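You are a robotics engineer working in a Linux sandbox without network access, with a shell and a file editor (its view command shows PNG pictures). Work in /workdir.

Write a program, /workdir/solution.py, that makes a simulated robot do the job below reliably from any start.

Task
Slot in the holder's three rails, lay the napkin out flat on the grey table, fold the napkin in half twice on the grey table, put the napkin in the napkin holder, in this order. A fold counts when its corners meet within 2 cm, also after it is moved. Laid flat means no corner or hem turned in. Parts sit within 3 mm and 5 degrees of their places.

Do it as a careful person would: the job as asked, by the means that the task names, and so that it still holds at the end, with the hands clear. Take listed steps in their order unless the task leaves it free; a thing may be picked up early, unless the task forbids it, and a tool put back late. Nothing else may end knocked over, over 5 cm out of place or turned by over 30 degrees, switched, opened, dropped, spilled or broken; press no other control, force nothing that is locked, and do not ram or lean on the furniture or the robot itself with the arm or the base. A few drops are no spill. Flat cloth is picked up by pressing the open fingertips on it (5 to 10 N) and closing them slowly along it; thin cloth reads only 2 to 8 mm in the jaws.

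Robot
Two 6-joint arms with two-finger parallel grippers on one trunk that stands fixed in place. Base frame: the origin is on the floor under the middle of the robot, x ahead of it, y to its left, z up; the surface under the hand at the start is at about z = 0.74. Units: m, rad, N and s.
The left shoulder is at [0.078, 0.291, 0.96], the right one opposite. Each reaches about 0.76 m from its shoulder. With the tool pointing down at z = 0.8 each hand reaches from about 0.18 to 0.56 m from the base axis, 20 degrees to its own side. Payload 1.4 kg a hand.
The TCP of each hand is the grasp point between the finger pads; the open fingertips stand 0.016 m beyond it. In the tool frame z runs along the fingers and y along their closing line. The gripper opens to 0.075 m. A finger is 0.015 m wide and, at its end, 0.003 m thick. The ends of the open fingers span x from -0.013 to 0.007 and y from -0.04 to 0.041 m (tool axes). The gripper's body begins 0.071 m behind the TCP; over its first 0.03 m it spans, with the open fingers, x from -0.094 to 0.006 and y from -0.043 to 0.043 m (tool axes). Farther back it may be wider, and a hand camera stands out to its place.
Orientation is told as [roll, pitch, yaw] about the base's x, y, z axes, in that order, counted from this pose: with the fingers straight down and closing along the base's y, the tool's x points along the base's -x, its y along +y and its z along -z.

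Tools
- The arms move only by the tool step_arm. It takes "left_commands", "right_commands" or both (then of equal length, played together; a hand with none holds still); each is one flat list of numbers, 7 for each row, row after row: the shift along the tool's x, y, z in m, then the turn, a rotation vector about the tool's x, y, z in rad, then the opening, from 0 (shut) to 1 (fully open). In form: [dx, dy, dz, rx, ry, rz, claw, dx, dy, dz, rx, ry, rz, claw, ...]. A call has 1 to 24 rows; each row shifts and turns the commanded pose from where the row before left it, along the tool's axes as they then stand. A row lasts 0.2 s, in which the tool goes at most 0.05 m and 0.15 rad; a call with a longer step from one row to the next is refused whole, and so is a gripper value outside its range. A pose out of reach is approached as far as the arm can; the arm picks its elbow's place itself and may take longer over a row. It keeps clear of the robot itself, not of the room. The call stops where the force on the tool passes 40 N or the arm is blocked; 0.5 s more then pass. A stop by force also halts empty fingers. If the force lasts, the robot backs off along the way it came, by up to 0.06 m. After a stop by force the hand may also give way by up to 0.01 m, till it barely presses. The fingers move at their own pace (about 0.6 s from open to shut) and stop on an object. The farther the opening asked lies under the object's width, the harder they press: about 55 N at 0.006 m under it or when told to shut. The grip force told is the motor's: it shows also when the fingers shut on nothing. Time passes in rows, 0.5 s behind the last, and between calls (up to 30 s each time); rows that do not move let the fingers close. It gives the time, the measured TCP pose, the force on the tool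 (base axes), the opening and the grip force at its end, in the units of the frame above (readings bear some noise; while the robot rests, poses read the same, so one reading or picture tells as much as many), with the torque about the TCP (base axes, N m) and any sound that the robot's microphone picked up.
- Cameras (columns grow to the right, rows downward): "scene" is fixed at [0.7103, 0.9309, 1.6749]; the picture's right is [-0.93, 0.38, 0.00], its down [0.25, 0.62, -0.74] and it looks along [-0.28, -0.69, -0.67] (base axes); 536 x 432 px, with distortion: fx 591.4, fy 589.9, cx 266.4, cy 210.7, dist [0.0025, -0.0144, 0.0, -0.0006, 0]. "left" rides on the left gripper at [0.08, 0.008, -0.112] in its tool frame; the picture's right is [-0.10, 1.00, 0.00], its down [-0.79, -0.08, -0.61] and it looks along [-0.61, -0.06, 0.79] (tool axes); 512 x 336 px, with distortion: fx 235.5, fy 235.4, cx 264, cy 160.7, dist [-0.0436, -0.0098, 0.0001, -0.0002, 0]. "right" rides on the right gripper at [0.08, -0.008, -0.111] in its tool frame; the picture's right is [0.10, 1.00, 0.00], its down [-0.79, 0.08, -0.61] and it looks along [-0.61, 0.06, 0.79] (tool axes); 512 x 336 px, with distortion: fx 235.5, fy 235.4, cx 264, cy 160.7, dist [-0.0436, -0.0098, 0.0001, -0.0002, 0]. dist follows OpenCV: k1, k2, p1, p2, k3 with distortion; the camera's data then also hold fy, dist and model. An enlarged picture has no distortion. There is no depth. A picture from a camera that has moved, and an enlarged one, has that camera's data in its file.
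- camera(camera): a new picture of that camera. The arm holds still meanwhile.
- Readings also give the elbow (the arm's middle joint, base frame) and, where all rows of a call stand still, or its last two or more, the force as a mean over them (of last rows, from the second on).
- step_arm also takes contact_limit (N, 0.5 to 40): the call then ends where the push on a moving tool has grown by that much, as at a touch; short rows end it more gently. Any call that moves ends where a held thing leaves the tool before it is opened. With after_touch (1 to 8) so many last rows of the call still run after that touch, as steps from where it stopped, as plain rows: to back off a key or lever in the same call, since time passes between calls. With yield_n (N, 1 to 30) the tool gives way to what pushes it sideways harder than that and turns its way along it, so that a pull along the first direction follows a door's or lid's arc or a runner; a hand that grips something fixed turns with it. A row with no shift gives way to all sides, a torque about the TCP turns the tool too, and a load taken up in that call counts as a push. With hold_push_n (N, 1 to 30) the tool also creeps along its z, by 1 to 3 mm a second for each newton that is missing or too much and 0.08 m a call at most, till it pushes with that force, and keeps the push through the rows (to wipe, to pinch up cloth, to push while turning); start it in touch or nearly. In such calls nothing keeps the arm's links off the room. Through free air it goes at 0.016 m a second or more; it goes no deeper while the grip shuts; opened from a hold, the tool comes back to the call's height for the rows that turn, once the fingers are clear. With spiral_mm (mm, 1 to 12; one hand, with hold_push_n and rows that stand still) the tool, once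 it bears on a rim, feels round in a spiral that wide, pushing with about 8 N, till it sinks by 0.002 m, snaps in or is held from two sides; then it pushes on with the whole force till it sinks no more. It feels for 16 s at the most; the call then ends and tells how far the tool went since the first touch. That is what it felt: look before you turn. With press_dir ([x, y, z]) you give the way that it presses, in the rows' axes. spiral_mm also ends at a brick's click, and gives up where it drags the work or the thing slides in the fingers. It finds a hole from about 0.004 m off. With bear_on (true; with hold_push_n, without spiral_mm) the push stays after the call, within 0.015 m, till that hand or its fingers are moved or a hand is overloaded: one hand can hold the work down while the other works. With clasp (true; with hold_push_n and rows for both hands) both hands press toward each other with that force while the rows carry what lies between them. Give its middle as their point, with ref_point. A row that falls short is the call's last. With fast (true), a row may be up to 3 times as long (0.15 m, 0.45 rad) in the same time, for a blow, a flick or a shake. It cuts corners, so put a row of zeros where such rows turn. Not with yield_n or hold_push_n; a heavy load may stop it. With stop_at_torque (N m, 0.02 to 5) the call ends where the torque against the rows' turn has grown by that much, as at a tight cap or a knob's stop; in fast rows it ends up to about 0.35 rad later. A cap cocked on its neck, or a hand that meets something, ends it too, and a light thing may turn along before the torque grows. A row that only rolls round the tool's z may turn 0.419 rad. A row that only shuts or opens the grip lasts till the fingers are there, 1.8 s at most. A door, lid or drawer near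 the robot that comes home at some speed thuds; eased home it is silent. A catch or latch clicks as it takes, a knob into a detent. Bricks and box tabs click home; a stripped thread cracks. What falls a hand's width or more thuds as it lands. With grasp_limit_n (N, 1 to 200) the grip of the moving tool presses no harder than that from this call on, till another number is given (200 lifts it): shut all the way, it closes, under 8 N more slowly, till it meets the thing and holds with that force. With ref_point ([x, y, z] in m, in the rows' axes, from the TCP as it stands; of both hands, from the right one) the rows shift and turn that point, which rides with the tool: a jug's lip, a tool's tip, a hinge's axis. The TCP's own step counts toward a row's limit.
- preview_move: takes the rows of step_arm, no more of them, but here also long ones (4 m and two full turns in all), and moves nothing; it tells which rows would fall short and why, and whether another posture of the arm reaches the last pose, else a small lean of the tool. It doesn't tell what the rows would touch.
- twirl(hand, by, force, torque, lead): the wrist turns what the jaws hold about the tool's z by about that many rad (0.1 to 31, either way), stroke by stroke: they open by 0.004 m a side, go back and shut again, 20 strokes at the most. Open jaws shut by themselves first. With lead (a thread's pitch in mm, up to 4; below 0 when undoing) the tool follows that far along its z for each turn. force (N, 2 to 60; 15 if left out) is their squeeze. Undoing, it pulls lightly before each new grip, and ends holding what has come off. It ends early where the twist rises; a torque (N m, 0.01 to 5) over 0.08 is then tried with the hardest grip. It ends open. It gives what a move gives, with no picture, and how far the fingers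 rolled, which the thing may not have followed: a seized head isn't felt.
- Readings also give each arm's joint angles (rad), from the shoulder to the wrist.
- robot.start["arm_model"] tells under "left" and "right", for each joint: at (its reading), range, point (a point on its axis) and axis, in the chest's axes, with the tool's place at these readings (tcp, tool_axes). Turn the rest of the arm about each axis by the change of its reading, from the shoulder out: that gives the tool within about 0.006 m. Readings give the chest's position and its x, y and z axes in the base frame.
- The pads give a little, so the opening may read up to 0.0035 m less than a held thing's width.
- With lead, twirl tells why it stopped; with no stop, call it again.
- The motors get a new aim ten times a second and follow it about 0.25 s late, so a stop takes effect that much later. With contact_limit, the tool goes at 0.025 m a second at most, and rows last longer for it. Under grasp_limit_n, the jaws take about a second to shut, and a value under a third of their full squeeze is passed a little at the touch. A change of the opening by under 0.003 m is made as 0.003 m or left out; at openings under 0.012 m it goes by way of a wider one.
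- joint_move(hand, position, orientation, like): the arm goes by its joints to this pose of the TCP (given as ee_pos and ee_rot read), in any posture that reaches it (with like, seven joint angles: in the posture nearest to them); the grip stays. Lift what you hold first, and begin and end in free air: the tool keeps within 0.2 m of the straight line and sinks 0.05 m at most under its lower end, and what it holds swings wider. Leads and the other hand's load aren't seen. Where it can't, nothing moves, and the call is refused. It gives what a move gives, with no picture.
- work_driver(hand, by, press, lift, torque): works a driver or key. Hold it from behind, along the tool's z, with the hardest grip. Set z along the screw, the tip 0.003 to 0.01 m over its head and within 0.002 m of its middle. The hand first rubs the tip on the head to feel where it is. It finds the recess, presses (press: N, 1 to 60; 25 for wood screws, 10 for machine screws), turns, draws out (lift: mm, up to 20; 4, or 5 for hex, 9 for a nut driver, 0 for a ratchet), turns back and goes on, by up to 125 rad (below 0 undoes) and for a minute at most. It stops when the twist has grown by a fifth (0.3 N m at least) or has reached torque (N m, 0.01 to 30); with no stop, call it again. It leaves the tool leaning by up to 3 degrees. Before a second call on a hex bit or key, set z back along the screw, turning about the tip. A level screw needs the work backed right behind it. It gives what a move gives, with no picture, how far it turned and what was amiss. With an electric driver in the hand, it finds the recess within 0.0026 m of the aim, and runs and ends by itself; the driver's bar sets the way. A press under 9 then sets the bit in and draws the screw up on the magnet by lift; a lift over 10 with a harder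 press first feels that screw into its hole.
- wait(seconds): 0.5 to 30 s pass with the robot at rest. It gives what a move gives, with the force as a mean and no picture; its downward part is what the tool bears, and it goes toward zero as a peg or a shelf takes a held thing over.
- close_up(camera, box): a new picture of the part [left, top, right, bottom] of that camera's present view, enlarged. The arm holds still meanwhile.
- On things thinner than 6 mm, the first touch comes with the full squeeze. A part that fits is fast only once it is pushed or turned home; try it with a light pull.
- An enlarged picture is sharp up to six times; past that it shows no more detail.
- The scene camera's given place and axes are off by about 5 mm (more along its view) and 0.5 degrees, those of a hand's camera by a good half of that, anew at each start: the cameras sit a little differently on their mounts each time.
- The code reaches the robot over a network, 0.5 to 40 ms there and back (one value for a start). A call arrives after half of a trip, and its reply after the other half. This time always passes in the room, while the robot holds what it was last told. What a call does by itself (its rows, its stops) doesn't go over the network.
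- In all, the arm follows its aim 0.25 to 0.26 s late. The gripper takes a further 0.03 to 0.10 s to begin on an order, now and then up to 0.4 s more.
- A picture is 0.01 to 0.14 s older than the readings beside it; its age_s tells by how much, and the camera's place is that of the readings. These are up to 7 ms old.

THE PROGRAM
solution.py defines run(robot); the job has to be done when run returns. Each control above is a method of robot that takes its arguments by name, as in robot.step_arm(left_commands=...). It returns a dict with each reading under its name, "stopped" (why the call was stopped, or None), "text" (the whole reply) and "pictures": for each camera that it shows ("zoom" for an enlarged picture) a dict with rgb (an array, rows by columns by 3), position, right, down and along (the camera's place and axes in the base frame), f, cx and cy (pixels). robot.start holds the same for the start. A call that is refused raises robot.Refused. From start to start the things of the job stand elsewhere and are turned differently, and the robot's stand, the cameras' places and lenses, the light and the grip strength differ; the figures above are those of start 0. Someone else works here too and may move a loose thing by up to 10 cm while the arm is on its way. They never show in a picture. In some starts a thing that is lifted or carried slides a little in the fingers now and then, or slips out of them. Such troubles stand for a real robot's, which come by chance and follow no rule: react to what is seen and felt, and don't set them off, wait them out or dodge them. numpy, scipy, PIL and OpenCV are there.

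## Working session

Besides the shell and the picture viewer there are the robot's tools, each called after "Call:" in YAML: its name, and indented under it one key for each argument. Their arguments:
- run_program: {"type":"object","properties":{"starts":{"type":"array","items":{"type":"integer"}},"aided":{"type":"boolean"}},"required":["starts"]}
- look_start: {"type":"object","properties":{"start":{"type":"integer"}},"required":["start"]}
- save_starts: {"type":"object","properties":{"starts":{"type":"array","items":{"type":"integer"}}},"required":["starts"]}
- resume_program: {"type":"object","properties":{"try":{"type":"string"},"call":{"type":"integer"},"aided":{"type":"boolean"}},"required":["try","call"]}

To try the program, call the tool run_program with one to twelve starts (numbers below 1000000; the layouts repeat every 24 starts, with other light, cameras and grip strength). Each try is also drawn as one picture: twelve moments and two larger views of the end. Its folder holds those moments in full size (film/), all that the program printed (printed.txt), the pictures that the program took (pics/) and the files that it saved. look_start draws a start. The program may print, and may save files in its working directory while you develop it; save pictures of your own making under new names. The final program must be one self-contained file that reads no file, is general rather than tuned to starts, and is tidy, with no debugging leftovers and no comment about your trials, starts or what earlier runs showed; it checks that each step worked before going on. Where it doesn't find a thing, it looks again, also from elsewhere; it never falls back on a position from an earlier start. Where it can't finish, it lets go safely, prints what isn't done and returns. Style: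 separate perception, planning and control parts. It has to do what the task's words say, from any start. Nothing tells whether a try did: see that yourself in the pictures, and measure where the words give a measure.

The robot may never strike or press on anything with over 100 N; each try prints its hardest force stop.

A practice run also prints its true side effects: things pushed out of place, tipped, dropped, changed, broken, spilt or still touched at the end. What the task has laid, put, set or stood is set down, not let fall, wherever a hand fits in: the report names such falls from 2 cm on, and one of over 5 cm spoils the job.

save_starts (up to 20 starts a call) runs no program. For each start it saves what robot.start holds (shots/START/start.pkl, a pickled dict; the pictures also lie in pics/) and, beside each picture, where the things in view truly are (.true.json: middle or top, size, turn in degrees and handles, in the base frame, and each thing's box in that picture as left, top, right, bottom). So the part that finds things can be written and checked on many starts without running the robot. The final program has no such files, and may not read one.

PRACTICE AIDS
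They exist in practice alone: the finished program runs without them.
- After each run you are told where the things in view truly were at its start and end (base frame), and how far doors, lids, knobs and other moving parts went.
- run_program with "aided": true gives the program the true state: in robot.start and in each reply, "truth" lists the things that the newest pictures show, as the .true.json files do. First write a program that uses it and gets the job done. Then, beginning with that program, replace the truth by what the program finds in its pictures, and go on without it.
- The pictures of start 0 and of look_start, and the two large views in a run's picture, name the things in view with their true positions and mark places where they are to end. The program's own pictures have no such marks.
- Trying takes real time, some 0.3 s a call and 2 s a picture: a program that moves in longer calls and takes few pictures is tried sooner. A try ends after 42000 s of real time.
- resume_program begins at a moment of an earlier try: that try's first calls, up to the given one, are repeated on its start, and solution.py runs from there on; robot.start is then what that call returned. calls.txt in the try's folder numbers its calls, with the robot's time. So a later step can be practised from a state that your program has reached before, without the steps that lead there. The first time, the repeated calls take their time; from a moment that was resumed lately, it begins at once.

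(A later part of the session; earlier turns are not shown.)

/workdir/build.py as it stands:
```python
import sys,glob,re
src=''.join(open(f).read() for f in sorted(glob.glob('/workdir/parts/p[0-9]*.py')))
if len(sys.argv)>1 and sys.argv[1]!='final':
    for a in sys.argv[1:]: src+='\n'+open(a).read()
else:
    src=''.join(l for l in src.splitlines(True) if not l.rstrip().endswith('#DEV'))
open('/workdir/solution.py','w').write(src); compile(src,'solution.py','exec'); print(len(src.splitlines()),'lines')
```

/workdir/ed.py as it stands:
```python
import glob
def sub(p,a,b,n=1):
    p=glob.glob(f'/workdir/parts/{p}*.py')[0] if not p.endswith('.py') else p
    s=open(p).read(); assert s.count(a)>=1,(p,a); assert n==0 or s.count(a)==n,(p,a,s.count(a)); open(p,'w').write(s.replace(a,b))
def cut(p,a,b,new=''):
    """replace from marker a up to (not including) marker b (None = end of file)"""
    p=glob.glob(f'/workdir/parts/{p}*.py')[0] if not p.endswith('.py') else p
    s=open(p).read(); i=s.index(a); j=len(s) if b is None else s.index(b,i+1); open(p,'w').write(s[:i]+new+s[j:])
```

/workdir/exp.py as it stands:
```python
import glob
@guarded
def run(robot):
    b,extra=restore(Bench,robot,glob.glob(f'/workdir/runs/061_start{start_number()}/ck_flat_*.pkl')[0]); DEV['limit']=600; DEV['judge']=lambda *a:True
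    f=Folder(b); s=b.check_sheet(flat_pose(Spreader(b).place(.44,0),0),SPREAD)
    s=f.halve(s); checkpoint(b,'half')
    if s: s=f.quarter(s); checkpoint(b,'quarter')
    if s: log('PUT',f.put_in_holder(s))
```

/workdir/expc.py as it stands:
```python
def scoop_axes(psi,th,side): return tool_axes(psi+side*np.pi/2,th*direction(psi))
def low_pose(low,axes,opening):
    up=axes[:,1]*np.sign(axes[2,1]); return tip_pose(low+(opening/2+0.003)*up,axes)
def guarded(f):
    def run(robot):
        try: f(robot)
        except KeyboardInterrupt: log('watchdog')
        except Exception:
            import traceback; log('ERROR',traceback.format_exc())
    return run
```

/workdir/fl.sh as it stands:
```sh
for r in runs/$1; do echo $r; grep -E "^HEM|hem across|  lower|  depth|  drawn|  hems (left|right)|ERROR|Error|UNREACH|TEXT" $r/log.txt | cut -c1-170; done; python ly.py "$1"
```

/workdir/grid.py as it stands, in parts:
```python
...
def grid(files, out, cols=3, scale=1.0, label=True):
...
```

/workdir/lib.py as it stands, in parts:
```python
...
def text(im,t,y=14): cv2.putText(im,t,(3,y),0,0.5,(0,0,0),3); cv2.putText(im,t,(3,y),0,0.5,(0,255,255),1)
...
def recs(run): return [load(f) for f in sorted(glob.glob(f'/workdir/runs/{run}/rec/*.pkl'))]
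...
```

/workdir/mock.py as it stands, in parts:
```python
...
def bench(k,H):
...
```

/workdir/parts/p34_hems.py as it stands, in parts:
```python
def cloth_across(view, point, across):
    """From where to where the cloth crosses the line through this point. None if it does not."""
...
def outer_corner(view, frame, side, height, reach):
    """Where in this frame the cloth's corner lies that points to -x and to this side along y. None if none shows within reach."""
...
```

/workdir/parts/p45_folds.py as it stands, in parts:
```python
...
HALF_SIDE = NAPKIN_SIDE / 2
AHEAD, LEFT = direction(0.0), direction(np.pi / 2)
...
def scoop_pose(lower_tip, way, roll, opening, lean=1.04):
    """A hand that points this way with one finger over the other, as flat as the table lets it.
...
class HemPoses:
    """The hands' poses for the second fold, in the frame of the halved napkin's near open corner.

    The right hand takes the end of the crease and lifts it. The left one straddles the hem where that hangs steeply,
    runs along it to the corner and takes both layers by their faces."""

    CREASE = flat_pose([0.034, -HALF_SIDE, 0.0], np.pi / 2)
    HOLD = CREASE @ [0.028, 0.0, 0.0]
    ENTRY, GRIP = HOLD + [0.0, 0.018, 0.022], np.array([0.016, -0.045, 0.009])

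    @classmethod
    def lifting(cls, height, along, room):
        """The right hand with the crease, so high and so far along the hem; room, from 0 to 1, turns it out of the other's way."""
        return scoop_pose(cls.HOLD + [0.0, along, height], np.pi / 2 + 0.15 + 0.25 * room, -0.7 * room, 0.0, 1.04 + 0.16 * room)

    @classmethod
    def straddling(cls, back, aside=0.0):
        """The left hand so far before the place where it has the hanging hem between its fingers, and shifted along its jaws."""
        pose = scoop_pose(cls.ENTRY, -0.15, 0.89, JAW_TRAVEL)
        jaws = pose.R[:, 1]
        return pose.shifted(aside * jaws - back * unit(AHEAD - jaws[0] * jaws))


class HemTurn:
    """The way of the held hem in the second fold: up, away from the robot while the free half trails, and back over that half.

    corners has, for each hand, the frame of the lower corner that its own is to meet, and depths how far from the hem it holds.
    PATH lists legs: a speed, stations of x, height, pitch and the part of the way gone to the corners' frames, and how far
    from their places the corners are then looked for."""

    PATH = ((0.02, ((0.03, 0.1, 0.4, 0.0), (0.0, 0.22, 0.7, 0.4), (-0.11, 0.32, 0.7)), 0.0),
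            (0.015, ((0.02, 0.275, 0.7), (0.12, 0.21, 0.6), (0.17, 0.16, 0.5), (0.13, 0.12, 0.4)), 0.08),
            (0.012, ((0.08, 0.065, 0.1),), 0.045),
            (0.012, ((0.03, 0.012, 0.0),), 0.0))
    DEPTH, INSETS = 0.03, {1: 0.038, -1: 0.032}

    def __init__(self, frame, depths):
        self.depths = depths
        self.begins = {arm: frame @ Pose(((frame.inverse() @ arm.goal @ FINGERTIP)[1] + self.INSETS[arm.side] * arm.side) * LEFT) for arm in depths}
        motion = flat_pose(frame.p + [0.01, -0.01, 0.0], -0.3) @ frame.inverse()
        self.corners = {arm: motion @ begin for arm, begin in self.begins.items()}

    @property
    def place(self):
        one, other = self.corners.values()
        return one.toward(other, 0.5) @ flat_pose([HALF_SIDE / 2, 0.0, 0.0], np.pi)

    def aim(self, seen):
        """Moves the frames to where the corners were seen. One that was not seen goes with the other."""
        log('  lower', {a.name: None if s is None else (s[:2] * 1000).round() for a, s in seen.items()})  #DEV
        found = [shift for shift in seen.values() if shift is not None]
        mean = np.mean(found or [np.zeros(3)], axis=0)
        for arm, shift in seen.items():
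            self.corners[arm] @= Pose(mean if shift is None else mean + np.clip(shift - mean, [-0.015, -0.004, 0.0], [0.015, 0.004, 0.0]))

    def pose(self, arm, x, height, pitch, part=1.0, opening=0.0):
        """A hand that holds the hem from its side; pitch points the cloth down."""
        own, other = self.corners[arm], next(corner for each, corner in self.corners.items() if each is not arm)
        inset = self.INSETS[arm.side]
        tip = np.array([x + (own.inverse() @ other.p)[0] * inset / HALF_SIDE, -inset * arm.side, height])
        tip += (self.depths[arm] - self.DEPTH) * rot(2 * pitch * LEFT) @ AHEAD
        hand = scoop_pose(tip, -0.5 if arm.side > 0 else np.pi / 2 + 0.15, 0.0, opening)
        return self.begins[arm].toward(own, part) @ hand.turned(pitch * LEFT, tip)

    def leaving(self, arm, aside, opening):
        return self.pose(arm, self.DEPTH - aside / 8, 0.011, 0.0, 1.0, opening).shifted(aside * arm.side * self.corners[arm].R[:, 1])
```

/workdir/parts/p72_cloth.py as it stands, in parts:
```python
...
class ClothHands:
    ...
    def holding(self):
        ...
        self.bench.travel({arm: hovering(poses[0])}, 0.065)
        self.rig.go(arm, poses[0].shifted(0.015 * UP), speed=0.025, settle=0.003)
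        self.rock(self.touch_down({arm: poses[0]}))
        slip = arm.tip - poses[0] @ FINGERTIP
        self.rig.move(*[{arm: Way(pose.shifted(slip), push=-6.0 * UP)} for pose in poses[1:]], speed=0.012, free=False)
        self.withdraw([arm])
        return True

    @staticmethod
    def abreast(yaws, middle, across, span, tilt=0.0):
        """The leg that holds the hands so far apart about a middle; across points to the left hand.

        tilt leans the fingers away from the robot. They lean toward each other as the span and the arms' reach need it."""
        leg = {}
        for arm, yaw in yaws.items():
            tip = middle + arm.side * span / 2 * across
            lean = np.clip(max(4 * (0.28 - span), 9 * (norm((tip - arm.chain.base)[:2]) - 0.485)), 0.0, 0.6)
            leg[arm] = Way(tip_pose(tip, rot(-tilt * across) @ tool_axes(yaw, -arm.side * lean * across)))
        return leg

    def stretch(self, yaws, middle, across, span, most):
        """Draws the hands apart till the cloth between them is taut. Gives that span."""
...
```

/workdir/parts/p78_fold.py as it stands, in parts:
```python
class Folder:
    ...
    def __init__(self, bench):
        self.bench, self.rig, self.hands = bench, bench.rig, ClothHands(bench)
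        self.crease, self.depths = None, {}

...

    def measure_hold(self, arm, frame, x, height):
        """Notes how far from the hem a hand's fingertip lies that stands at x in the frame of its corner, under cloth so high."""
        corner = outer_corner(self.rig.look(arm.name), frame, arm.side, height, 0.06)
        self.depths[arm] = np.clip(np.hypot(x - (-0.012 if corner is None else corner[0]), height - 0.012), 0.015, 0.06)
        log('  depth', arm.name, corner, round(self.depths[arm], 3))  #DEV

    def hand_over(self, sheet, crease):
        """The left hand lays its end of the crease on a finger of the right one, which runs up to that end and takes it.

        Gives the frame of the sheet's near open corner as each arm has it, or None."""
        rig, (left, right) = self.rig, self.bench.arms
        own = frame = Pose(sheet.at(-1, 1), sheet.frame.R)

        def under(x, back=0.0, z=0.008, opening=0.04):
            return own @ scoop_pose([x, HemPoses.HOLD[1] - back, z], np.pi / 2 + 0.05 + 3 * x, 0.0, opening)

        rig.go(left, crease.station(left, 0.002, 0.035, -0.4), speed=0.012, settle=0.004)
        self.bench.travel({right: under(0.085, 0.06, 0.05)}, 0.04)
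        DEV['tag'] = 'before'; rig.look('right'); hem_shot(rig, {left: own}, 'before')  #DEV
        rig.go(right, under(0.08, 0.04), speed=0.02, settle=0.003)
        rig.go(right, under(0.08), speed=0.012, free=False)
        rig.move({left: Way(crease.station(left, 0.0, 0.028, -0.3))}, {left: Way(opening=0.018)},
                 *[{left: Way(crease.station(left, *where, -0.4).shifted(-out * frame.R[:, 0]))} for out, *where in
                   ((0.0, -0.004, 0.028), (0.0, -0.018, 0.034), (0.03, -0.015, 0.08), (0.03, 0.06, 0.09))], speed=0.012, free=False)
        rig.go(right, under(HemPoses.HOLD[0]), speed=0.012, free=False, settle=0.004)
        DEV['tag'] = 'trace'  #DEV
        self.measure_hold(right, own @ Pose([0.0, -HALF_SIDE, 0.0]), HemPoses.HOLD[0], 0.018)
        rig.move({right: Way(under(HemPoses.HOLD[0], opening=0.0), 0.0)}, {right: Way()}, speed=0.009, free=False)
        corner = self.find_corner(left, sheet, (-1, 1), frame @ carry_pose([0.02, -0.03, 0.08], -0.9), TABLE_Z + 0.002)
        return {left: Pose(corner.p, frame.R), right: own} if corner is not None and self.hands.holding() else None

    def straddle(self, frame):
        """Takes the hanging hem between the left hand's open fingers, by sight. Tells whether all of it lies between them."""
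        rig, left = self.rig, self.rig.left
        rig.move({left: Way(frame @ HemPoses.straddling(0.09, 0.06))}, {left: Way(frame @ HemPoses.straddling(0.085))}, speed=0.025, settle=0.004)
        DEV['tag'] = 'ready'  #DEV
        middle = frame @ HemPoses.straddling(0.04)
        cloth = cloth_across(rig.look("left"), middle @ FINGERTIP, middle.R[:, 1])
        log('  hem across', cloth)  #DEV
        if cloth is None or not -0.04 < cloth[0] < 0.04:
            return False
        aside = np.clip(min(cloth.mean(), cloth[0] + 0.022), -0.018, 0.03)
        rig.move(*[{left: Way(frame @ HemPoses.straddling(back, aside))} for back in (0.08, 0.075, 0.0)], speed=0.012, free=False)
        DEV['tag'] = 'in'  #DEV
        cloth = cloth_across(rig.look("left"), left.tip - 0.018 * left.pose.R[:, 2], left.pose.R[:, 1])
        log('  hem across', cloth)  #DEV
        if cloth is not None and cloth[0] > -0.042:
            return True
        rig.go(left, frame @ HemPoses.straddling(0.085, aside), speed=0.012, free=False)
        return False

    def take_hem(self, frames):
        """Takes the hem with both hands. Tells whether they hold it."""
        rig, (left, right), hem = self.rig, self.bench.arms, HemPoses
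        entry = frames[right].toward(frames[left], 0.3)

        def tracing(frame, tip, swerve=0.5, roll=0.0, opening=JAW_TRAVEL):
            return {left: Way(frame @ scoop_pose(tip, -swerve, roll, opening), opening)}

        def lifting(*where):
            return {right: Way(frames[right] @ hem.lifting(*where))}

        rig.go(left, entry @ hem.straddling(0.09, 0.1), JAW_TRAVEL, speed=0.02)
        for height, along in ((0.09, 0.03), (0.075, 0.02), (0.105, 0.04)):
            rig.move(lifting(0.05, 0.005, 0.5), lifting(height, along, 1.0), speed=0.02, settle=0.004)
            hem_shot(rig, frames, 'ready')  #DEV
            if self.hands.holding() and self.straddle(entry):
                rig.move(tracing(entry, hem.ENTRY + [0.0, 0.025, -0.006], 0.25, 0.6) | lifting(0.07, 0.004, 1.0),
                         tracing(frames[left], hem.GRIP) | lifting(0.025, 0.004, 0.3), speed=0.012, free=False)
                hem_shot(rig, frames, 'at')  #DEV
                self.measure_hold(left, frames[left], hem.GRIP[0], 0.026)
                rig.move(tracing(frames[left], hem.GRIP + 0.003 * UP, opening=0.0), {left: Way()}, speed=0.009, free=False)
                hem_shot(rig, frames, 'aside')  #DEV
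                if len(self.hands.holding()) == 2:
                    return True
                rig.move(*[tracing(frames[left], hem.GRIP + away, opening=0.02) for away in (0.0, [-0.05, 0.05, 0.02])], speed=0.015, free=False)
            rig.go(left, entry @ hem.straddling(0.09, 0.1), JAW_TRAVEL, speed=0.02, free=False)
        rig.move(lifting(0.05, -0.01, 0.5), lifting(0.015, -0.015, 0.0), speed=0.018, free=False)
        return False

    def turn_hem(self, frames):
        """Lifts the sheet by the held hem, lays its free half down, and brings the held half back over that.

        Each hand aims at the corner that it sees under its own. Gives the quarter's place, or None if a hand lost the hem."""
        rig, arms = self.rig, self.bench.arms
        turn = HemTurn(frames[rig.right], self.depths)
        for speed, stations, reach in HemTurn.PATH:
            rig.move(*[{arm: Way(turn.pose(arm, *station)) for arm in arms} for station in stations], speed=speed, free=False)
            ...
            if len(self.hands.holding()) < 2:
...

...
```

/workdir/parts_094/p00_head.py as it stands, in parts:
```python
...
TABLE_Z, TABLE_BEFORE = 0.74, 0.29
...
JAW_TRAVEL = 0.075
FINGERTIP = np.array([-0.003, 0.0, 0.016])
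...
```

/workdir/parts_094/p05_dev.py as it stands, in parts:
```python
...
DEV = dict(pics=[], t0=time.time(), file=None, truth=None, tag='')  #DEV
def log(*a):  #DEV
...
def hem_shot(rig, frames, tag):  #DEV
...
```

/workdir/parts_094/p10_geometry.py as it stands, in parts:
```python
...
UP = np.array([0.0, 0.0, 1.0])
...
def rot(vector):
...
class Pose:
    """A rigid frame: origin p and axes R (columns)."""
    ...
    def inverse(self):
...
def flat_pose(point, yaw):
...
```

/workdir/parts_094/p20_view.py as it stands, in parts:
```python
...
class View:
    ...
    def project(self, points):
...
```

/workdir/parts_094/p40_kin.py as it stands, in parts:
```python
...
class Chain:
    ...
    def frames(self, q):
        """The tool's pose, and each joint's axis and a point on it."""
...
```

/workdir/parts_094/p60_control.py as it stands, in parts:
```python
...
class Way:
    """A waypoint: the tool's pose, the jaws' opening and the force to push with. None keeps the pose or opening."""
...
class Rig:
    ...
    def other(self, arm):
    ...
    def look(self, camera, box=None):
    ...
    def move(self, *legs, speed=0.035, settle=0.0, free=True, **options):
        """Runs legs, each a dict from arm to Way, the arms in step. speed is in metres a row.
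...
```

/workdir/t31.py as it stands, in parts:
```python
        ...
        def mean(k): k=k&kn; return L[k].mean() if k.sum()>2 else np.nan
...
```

View /workdir/view/a.png

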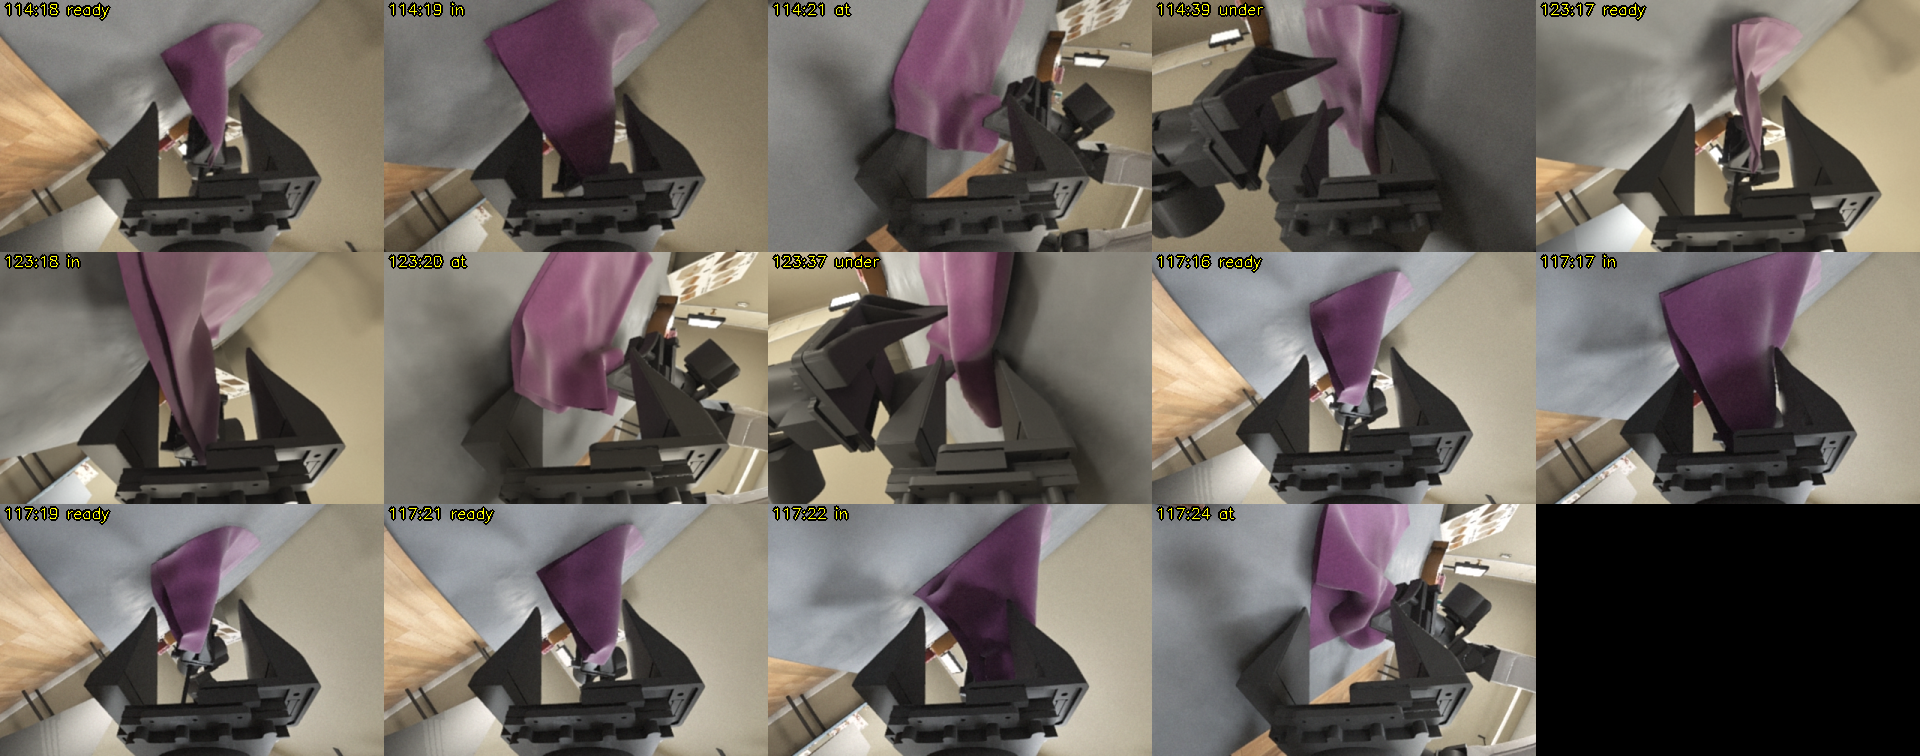

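```bash
cd /workdir && cat > t67.py <<'EOF'
from lib import *
ims=[]
for run in sys.argv[1:]:
  for d in recs(run+'*'):
    if d['cam']!='left' or d['tag'] not in('ready','in'): continue
    H=[t for t in d['truth'] if t['name']=='napkin'][0]; own=flat_pose([.39,-.013 if '117' in glob.glob(f'runs/{run}*')[0] else .02,TABLE_Z],-.55)
    c=own.inverse()@np.array(H['own_corners']); c=c[c[:,0]<.1]; x0=c[:,0].mean()
    Y,Z=np.meshgrid(np.arange(-.19,.01,.0006),np.arange(.16,-.01,-.0006)); v=d['view']
    px=v.project(own@np.stack([0*Y+x0,Y,Z],-1)).astype(np.float32); im=cv2.remap(np.ascontiguousarray(v.rgb[...,::-1]).astype(np.uint8),px[...,0],px[...,1],cv2.INTER_LINEAR)
    P=lambda p:(int((p[1]+.19)/.0006),int((.16-p[2])/.0006))
    for p in c: cv2.circle(im,P(p),3,(0,255,255),-1)
    L=own.inverse()@d['pose']['left']
    for s in(-1,1): cv2.line(im,P(L@[0,s*.038,.016]),P(L@[0,s*.038,-.04]),(0,255,0),2); cv2.circle(im,P(L@[0,s*.038,.016]),4,(0,255,0),-1)
    cv2.circle(im,P(own.inverse()@d['pose']['right']@FINGERTIP),4,(0,0,255),-1); cv2.line(im,P([0,-.19,0]),P([0,.01,0]),(255,255,0)); cv2.circle(im,P(own.inverse()@v.pose.p),5,(255,0,0),-1)
    text(im,f"{run} {d['tag']} x{x0*1000:.0f}"); ims.append(im)
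grid(ims,'view/a.png',6)
EOF
python t67.py 095 098 099 094
```

```text
(no output)
```

View /workdir/view/a.png

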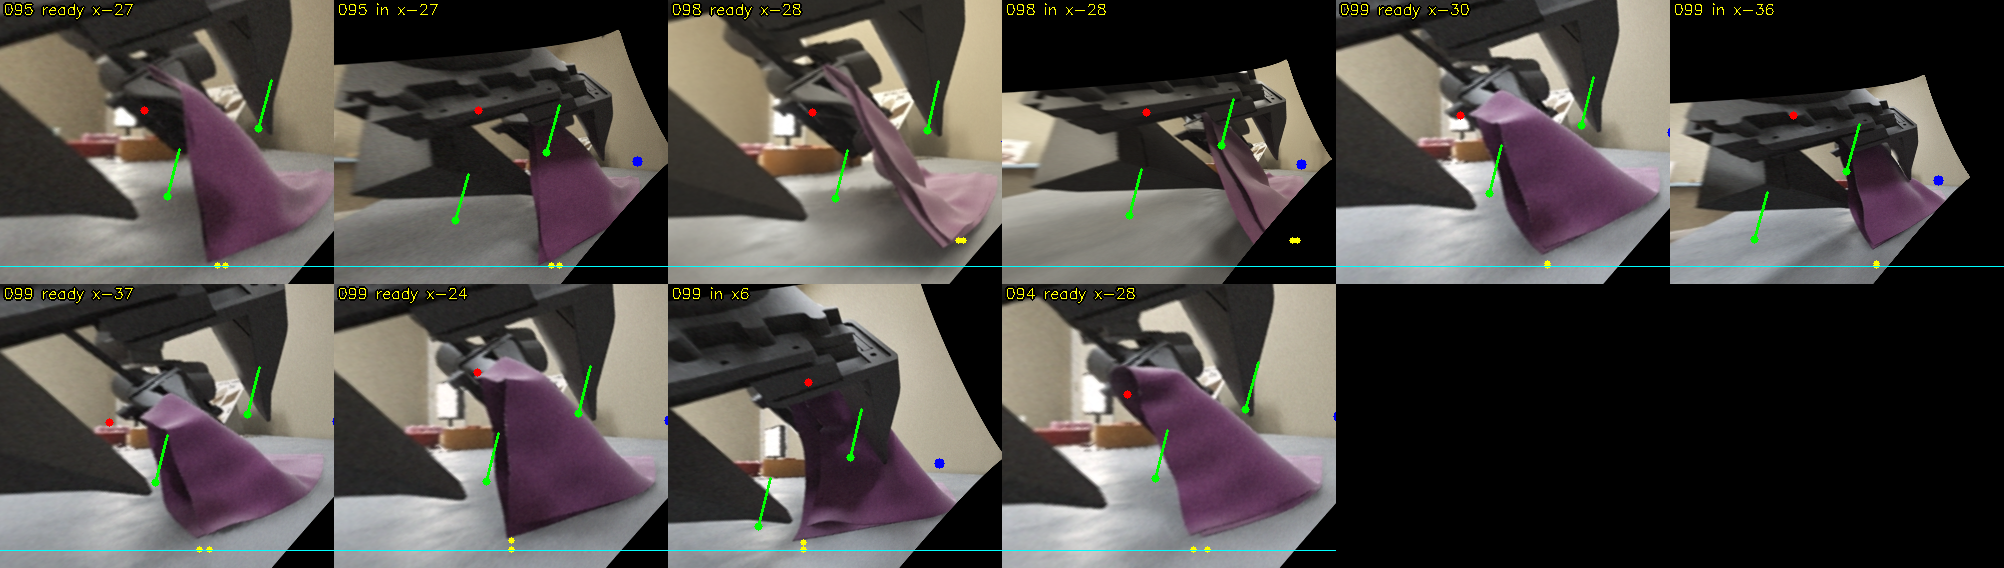

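```bash
cd /workdir && cat > e.py <<'EOF'
from ed import *
cut('p45','    CREASE = flat_pose','    @classmethod\n    def lifting','''    HOLD, GRIP = np.array([0.034, 0.028 - HALF_SIDE, 0.0]), np.array([0.016, -0.045, 0.009])

''')
cut('p45','    @classmethod\n    def straddling','\nclass HemTurn','''    @staticmethod
    def tracing(tip, part=1.0, opening=JAW_TRAVEL):
        """The left hand, from part 0 with its jaws across the hanging hem to part 1 with one finger over the other."""
        return scoop_pose(tip, -0.15 - 0.35 * part, 0.89 * (1 - part), opening)

''')
sub('p45','''and depths how far from the hem it holds.''','''and holds where its fingertip lies from its own.''')
cut('p45','    DEPTH, INSETS','    @property\n    def place','''    DEPTH = 0.036

    def __init__(self, frame, holds):
        self.holds = holds
        self.begins = {arm: frame @ Pose(((frame.inverse() @ arm.goal @ FINGERTIP)[1] - hold[1]) * LEFT) for arm, hold in holds.items()}
        self.corners = {arm: flat_pose(frame.p + [0.01, -0.01, 0.0], -0.3) @ Pose(0.079 * (arm.side - 1) * LEFT) for arm in holds}

''')
sub('p45','[-0.015, -0.004, 0.0], [0.015, 0.004, 0.0]','-0.015 * AHEAD, 0.015 * AHEAD')
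cut('p45','        inset = self.INSETS','        hand = scoop_pose','''        depth, y, _ = self.holds[arm]
        tip = [x + (own.inverse() @ other.p)[0] * abs(y) / HALF_SIDE, y, height] + (depth - self.DEPTH) * rot(2 * pitch * LEFT) @ AHEAD
''')
sub('p45','self.DEPTH - aside / 8','0.03 - aside / 8')
cut('p78','    def measure_hold','    def hand_over','''    def measure_hold(self, arm, frame, tip, height):
        """Notes where a fingertip holds the cloth. It stands at tip in the frame of its corner, which hangs at about this height."""
        corner = outer_corner(self.rig.look(arm.name), frame, arm.side, height, 0.06)
        x, y, _ = tip - (-0.012 * AHEAD if corner is None else corner)
        inset = np.clip(-y, 0.028, 0.045) if arm.side > 0 else 0.032
        self.holds[arm] = np.array([np.clip(np.hypot(x, height - 0.012), 0.015, 0.06), -arm.side * inset, 0.0])
        log('  depth', arm.name, corner, self.holds[arm])  #DEV

''')
sub('p78','self.crease, self.depths','self.crease, self.holds')
sub('p78','HemTurn(frames[rig.right], self.depths)','HemTurn(frames[rig.right], self.holds)')
sub('p78','HemPoses.HOLD[0], 0.018)','HemPoses.HOLD + HALF_SIDE * LEFT, 0.018)')
cut('p78','    def straddle','    def turn_hem','''    def take_hem(self, frames):
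        """Lifts the end of the crease, and takes the hanging hem's corner with the left hand. Tells whether both hands hold."""
        rig, (left, right), grip = self.rig, self.bench.arms, HemPoses.GRIP
        own = frames[right]

        def tracing(frame, tip, part, opening=JAW_TRAVEL):
            return {left: Way(frame @ HemPoses.tracing(tip, part, opening), opening)}

        def lifting(*where):
            return {right: Way(own @ HemPoses.lifting(*where))}

        waiting = tracing(own, [-0.03, -0.02, 0.09], 0.0)
        for _ in range(2):
            rig.move(waiting, lifting(0.05, 0.005, 0.5), lifting(0.09, 0.03, 1.0), tracing(own, [-0.05, -0.05, 0.07], 0.0),
                     tracing(own, [-0.056, -0.09, 0.04], 0.0), speed=0.02, settle=0.004)
            hem_shot(rig, frames, 'ready')  #DEV
            hem = cloth_across(rig.look("left"), own @ [-0.028, -0.07, 0.04], own.R[:, 1])
            log('  hem across', hem)  #DEV
            if hem is None or not self.hands.holding():
                break
            y = np.clip(hem[0] - 0.088, -0.12, -0.095)
            rig.move(tracing(own, [-0.052, y, 0.038], 0.0), tracing(own, [-0.008, y, 0.032], 0.0), tracing(own, [0.028, -0.092, 0.022], 0.0),
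                     tracing(own, [0.03, -0.085, 0.016], 0.35) | lifting(0.07, 0.004, 1.0),
                     tracing(frames[left], grip, 1.0) | lifting(0.025, 0.004, 0.3), speed=0.012, free=False)
            hem_shot(rig, frames, 'at')  #DEV
            self.measure_hold(left, frames[left], grip, 0.026)
            rig.move(tracing(frames[left], grip + 0.003 * UP, 1.0, 0.0), {left: Way()}, speed=0.009, free=False)
            hem_shot(rig, frames, 'aside')  #DEV
            if len(self.hands.holding()) == 2:
                return True
            rig.move(*[tracing(frames[left], grip + away, 1.0, 0.02) for away in (0.0, [-0.05, 0.05, 0.02])], speed=0.015, free=False)
        rig.move(waiting, lifting(0.05, -0.01, 0.5), lifting(0.015, -0.015, 0.0), speed=0.018, free=False)
        return False

''')
EOF
python e.py; python build.py expc.py exp.py; timeout 500 python mock2.py '[(.54,.205),(.49,.105),(.44,.155)]' 2>&1| grep -v "^    t=\|pic" | grep "UNREACH\|^(\|Error\|ROUTE\|Trace\|line"
```

```text
2737 lines
(0.54, 0.205) lay 56 0.053 0.037
(0.54, 0.205) turn_hem 112 0.01 0.034
(0.54, 0.205) tow_in 182 -0.014 0.091
(0.49, 0.105) lay 58 0.068 0.047
(0.49, 0.105) turn_hem 112 0.014 0.037
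(0.49, 0.105) tow_in 182 -0.009 0.09
(0.44, 0.155) lay 57 0.052 0.06
(0.44, 0.155) turn_hem 111 0.008 0.04
(0.44, 0.155) tow_in 181 -0.005 0.091
```

Call:
resume_program:
  try: "061_start117"
  call: 417
  aided: true

```text
start 117: the program ran to its end; ended at 848 s after 158 calls; force stops 1, the hardest at 46 N; side effects: none; picture: runs/100_start117/film.png
truly, at the start (base frame, m): rhinestone rail middle [0.302, 0.084, 0.752], turned 91.0 degrees; rhinestone rail middle [0.333, 0.155, 0.752], turned -90.0 degrees; rhinestone rail middle [0.378, 0.103, 0.752], turned 93.0 degrees; napkin middle [0.406, -0.194, 0.757], its own corners [[0.448, -0.162, 0.741], [0.479, -0.184, 0.766], [0.408, -0.353, 0.741], [0.323, -0.108, 0.741]], 34% lying open; grey table top [0.595, -0.12, 0.74], turned -90.0 degrees; napkin holder top [0.54, 0.155, 0.748], turned -90.0 degrees; napkin holder middle [0.54, 0.155, 0.766], turned -90.0 degrees; little drawer middle [0.344, 0.405, 0.755], turned -90.0 degrees; little drawer middle [0.499, 0.365, 0.755], turned -90.0 degrees
truly, at the end (base frame, m): rhinestone rail middle [0.652, 0.163, 0.76], turned 89.0 degrees; rhinestone rail middle [0.537, 0.279, 0.76], turned -1.0 degrees; rhinestone rail middle [0.535, 0.048, 0.76], turned 179.0 degrees; napkin middle [0.537, 0.132, 0.755], its own corners [[0.439, 0.054, 0.778], [0.527, 0.055, 0.764], [0.535, 0.053, 0.774], [0.439, 0.048, 0.782]], 28% lying open; grey table top [0.595, -0.12, 0.74], turned -90.0 degrees; napkin holder top [0.537, 0.163, 0.748], turned -91.0 degrees; little drawer middle [0.344, 0.405, 0.755], turned -90.0 degrees; little drawer middle [0.344, 0.53, 0.755], turned -90.0 degrees; little drawer middle [0.499, 0.365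, 0.755], turned -90.0 degrees; chest top middle [0.505, 0.508, 0.755], turned -90.0 degrees; red tape gun middle [0.449, -0.626, 0.769], turned 10.0 degrees; chest base middle [0.495, 0.68, 0.812], turned -90.0 degrees; pearl cap middle [0.305, 0.78, 0.753], turned -90.0 degrees; pearl cap middle [0.355, 0.78, 0.753], turned -90.0 degrees; napkin holder middle [0.537, 0.163, 0.766], turned -91.0 degrees; grooved post middle [0.425, 0.805, 0.807], turned -90.0 degrees
```

Call:
resume_program:
  try: "061_start123"
  call: 246
  aided: true

```text
start 123: the program ran to its end; ended at 556 s after 119 calls; force stops 0; side effects: none; picture: runs/101_start123/film.png
truly, at the start (base frame, m): rhinestone rail middle [0.255, 0.262, 0.752], turned -94.0 degrees; rhinestone rail middle [0.207, 0.322, 0.752], turned 90.0 degrees; rhinestone rail middle [0.297, 0.345, 0.752], turned 89.0 degrees; napkin middle [0.425, -0.049, 0.754], its own corners [[0.468, -0.017, 0.741], [0.518, -0.084, 0.741], [0.45, -0.183, 0.741], [0.315, 0.034, 0.741]], 36% lying open; grey table top [0.545, 0.03, 0.74], turned -90.0 degrees; napkin holder top [0.49, 0.305, 0.748], turned -90.0 degrees; napkin holder middle [0.49, 0.305, 0.766], turned -90.0 degrees; little drawer middle [0.294, 0.555, 0.755], turned -90.0 degrees; little drawer middle [0.449, 0.515, 0.755], turned -90.0 degrees
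truly, at the end (base frame, m): rhinestone rail middle [0.489, 0.42, 0.76], turned 0.0 degrees; rhinestone rail middle [0.489, 0.191, 0.76], turned 0.0 degrees; rhinestone rail middle [0.605, 0.307, 0.76], turned -90.0 degrees; napkin middle [0.483, 0.305, 0.751], its own corners [[0.404, 0.224, 0.751], [0.41, 0.222, 0.749], [0.404, 0.227, 0.749], [0.401, 0.228, 0.751]], 27% lying open; grey table top [0.545, 0.03, 0.74], turned -90.0 degrees; napkin holder top [0.49, 0.305, 0.748], turned -90.0 degrees; red tape gun middle [0.399, -0.476, 0.769], turned 10.0 degrees; little drawer middle [0.294, 0.555, 0.755], turned -90.0 degrees; little drawer middle [0.449, 0.515, 0.755], turned -90.0 degrees; napkin holder middle [0.49, 0.305, 0.766], turned -90.0 degrees; brown carton left bottom flap middle [0.308, -0.665, 0.748], turned to 0.0 degrees (shut 90.0, open 0.0); brown carton left wall middle [0.395, -0.665, 0.748], turned to 2.0 degrees (shut 90.0, open 0.0); brown carton front bottom flap middle [0.304, -0.69, 0.742], turned to 0.0 degrees (shut 90.0, open 0.0); brown carton middle [0.395, -0.69, 0.742], turned -90.0 degrees; brown carton left top flap middle [0.482, -0.665, 0.748], turned to 0.0 degrees (shut 90.0, open 0.0); brown carton front top flap middle [0.486, -0.69, 0.742], turned to 0.0 degrees (shut 90.0, open 0.0)
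truly, parts that move: brown carton left bottom flap turns from 90 (shut) to 0 (open) degrees: 0 at the start, 0 to 0 on the way, 0 at the end; brown carton left wall turns from 90 (shut) to 0 (open) degrees: 2 at the start, 2 to 2 on the way, 2 at the end; brown carton front bottom flap turns from 90 (shut) to 0 (open) degrees: 0 at the start, 0 to 0 on the way, 0 at the end; brown carton left top flap turns from 90 (shut) to 0 (open) degrees: 0 at the start, 0 to 0 on the way, 0 at the end; brown carton front top flap turns from 90 (shut) to 0 (open) degrees: 0 at the start, 0 to 0 on the way, 0 at the end
```

```bash
cd /workdir && sh fl.sh '10[01]*'; python sv.py '10[01]*' scene z-check,z-ready,z-aside,z-leg0.08,z-land 6 0.62
```

```text
runs/100_start117
HEM before 0.0018 0.0409 [[-18, 0, 1], [318, 11, 2], [323, 7, 1], [-16, 0, 1], [18, -142, 34], [82, -185, 68]]
  depth right [-0.0098  0.0049  0.    ] [0.0442 0.032  0.    ]
HEM ready 0.0728 0.0019 [[-28, -32, 1], [299, -7, 2], [305, -11, 1], [-27, -33, 1], [-38, -67, 51], [44, -116, 91]]
  hem across [0.003 0.068]
    TEXT stopped in row 11 (left hand): the force on the tool passed its limit at 46 N (the readings are from after the stop); the commanded pose is now the measured one
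HEM at 0.0749 0.0019 [[-29, -32, 1], [299, -7, 2], [303, -12, 1], [-28, -33, 1], [19, -69, 31], [41, -116, 89]]
  depth left [-0.0524 -0.0194  0.    ] [ 0.06  -0.028  0.   ]
HEM aside 0.0022 0.0019 [[-7, -13, 29], [297, -7, 2], [303, -11, 1], [0, -14, 25], [17, -49, 17], [42, -116, 88]]
HEM leg0.0 0.0022 0.0019 [[-117, 8, 314], [-78, -95, 4], [-79, -99, 1], [-115, 8, 307], [-104, -26, 297], [-106, -125, 317]]
HEM leg0.08 0.0022 0.0019 [[126, 12, 110], [24, -112, 1], [5, -107, 1], [129, 12, 104], [142, -24, 94], [136, -125, 115]]
  lower {'left': None, 'right': None}
HEM leg0.045 0.0022 0.0019 [[79, 10, 69], [24, -112, 1], [5, -107, 1], [84, 10, 64], [99, -27, 56], [86, -125, 67]]
  lower {'left': None, 'right': None}
HEM leg0.0 0.0022 0.0019 [[31, 12, 24], [23, -113, 0], [3, -108, 0], [37, 11, 20], [53, -26, 11], [37, -124, 19]]
HEM land 0.0022 0.0019 [[32, 9, 25], [23, -113, 0], [4, -108, 1], [38, 9, 21], [55, -29, 14], [39, -124, 14]]
HEM left 0.0389 0.039 [[33, 20, 1], [23, -113, 1], [4, -108, 1], [39, 20, 1], [21, 35, 84], [38, -209, 93]]
runs/101_start123
HEM before 0.0017 0.0408 [[2, 0, 1], [337, 1, 1], [340, -3, 2], [2, 2, 2], [18, -142, 35], [82, -186, 68]]
  depth right [-0.0115  0.0124  0.    ] [0.0459 0.032  0.    ]
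HEM ready 0.0728 0.002 [[-21, -10, 10], [314, 2, 1], [318, -3, 2], [-19, -4, 13], [-35, -61, 59], [43, -101, 92]]
  hem across [0.022 0.07 ]
HEM at 0.0728 0.002 [[-8, 2, 29], [313, 2, 1], [316, -2, 2], [-8, 0, 30], [30, -53, 40], [36, -130, 26]]
  depth left [-0.0182 -0.0076  0.    ] [ 0.037  -0.0374  0.    ]
HEM aside 0.002 0.002 [[-6, 0, 36], [313, 2, 1], [316, -3, 2], [-3, 0, 39], [15, -45, 13], [36, -130, 26]]
HEM leg0.0 0.002 0.002 [[-112, 4, 360], [-100, -2, 24], [-82, 5, 25], [-109, 5, 358], [-107, -37, 322], [-110, -125, 314]]
HEM leg0.08 0.002 0.002 [[117, 5, 148], [21, -18, 1], [30, -6, 1], [121, 5, 148], [129, -35, 114], [136, -124, 111]]
  lower {'left': array([ 17., -20.]), 'right': array([ 30., -18.])}
HEM leg0.045 0.002 0.002 [[63, 6, 91], [4, 2, 1], [13, 13, 1], [65, 6, 91], [82, -36, 63], [98, -125, 63]]
  lower {'left': array([-3., -1.]), 'right': None}
HEM leg0.0 0.002 0.002 [[14, 5, 37], [1, 2, 1], [10, 12, 1], [16, 5, 37], [35, -37, 14], [47, -124, 13]]
HEM land 0.002 0.002 [[14, 5, 37], [1, 2, 1], [10, 12, 1], [16, 5, 37], [35, -37, 14], [49, -124, 13]]
HEM left 0.0415 0.0391 [[2, 9, 2], [1, 2, 1], [10, 12, 1], [5, 10, 3], [6, 36, 94], [50, -208, 91]]
100_start117 
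  pinch L287 R293 | laid F-5,3 N-1,0 | before F-4,3 N-2,0 | ready F-6,4 N-1,1 | 
    check4 -19,-5 -28,128 -35,128 =133 | {159x200 r43} | check4 -21,1 9,137 3,139 =140 | {180x199 r38} | check4 -19,2 13,136 6,139 =139 | {183x200 r39} | check4 -20,2 13,136 7,139 =139 | {184x200 r39} | under -20,0 12,130 7,133 =135 | scooped 0.0 | check4 -19,1 16,134 11,138 =140 | {175x197 r40} | under -20,-1 10,133 4,135 =138 | scooped 0.002 | z-tow -17,5 -6,136 -5,137 =137 | check4 -3,8 -15,95 -9,96 =96 | {148x185 r25}
101_start123 
  pinch L295 R284 | laid F3,-5 N-1,3 | before F3,-4 N0,2 | ready F3,-5 N2,6 | 
    check4 -8,10 -4,8 -1,7 =13 | {166x170 r5} | check4 -10,9 -4,6 -1,6 =13 | {163x166 r5} | check4 -10,8 -5,6 -1,6 =12 | {164x166 r6} | under -11,8 -5,6 -2,6 =13 | scooped 0.0031 | z-tow -11,8 -6,7 -2,6 =13 | check4 -5,6 -6,9 -2,6 =10 | {170x167 r4}
20
```

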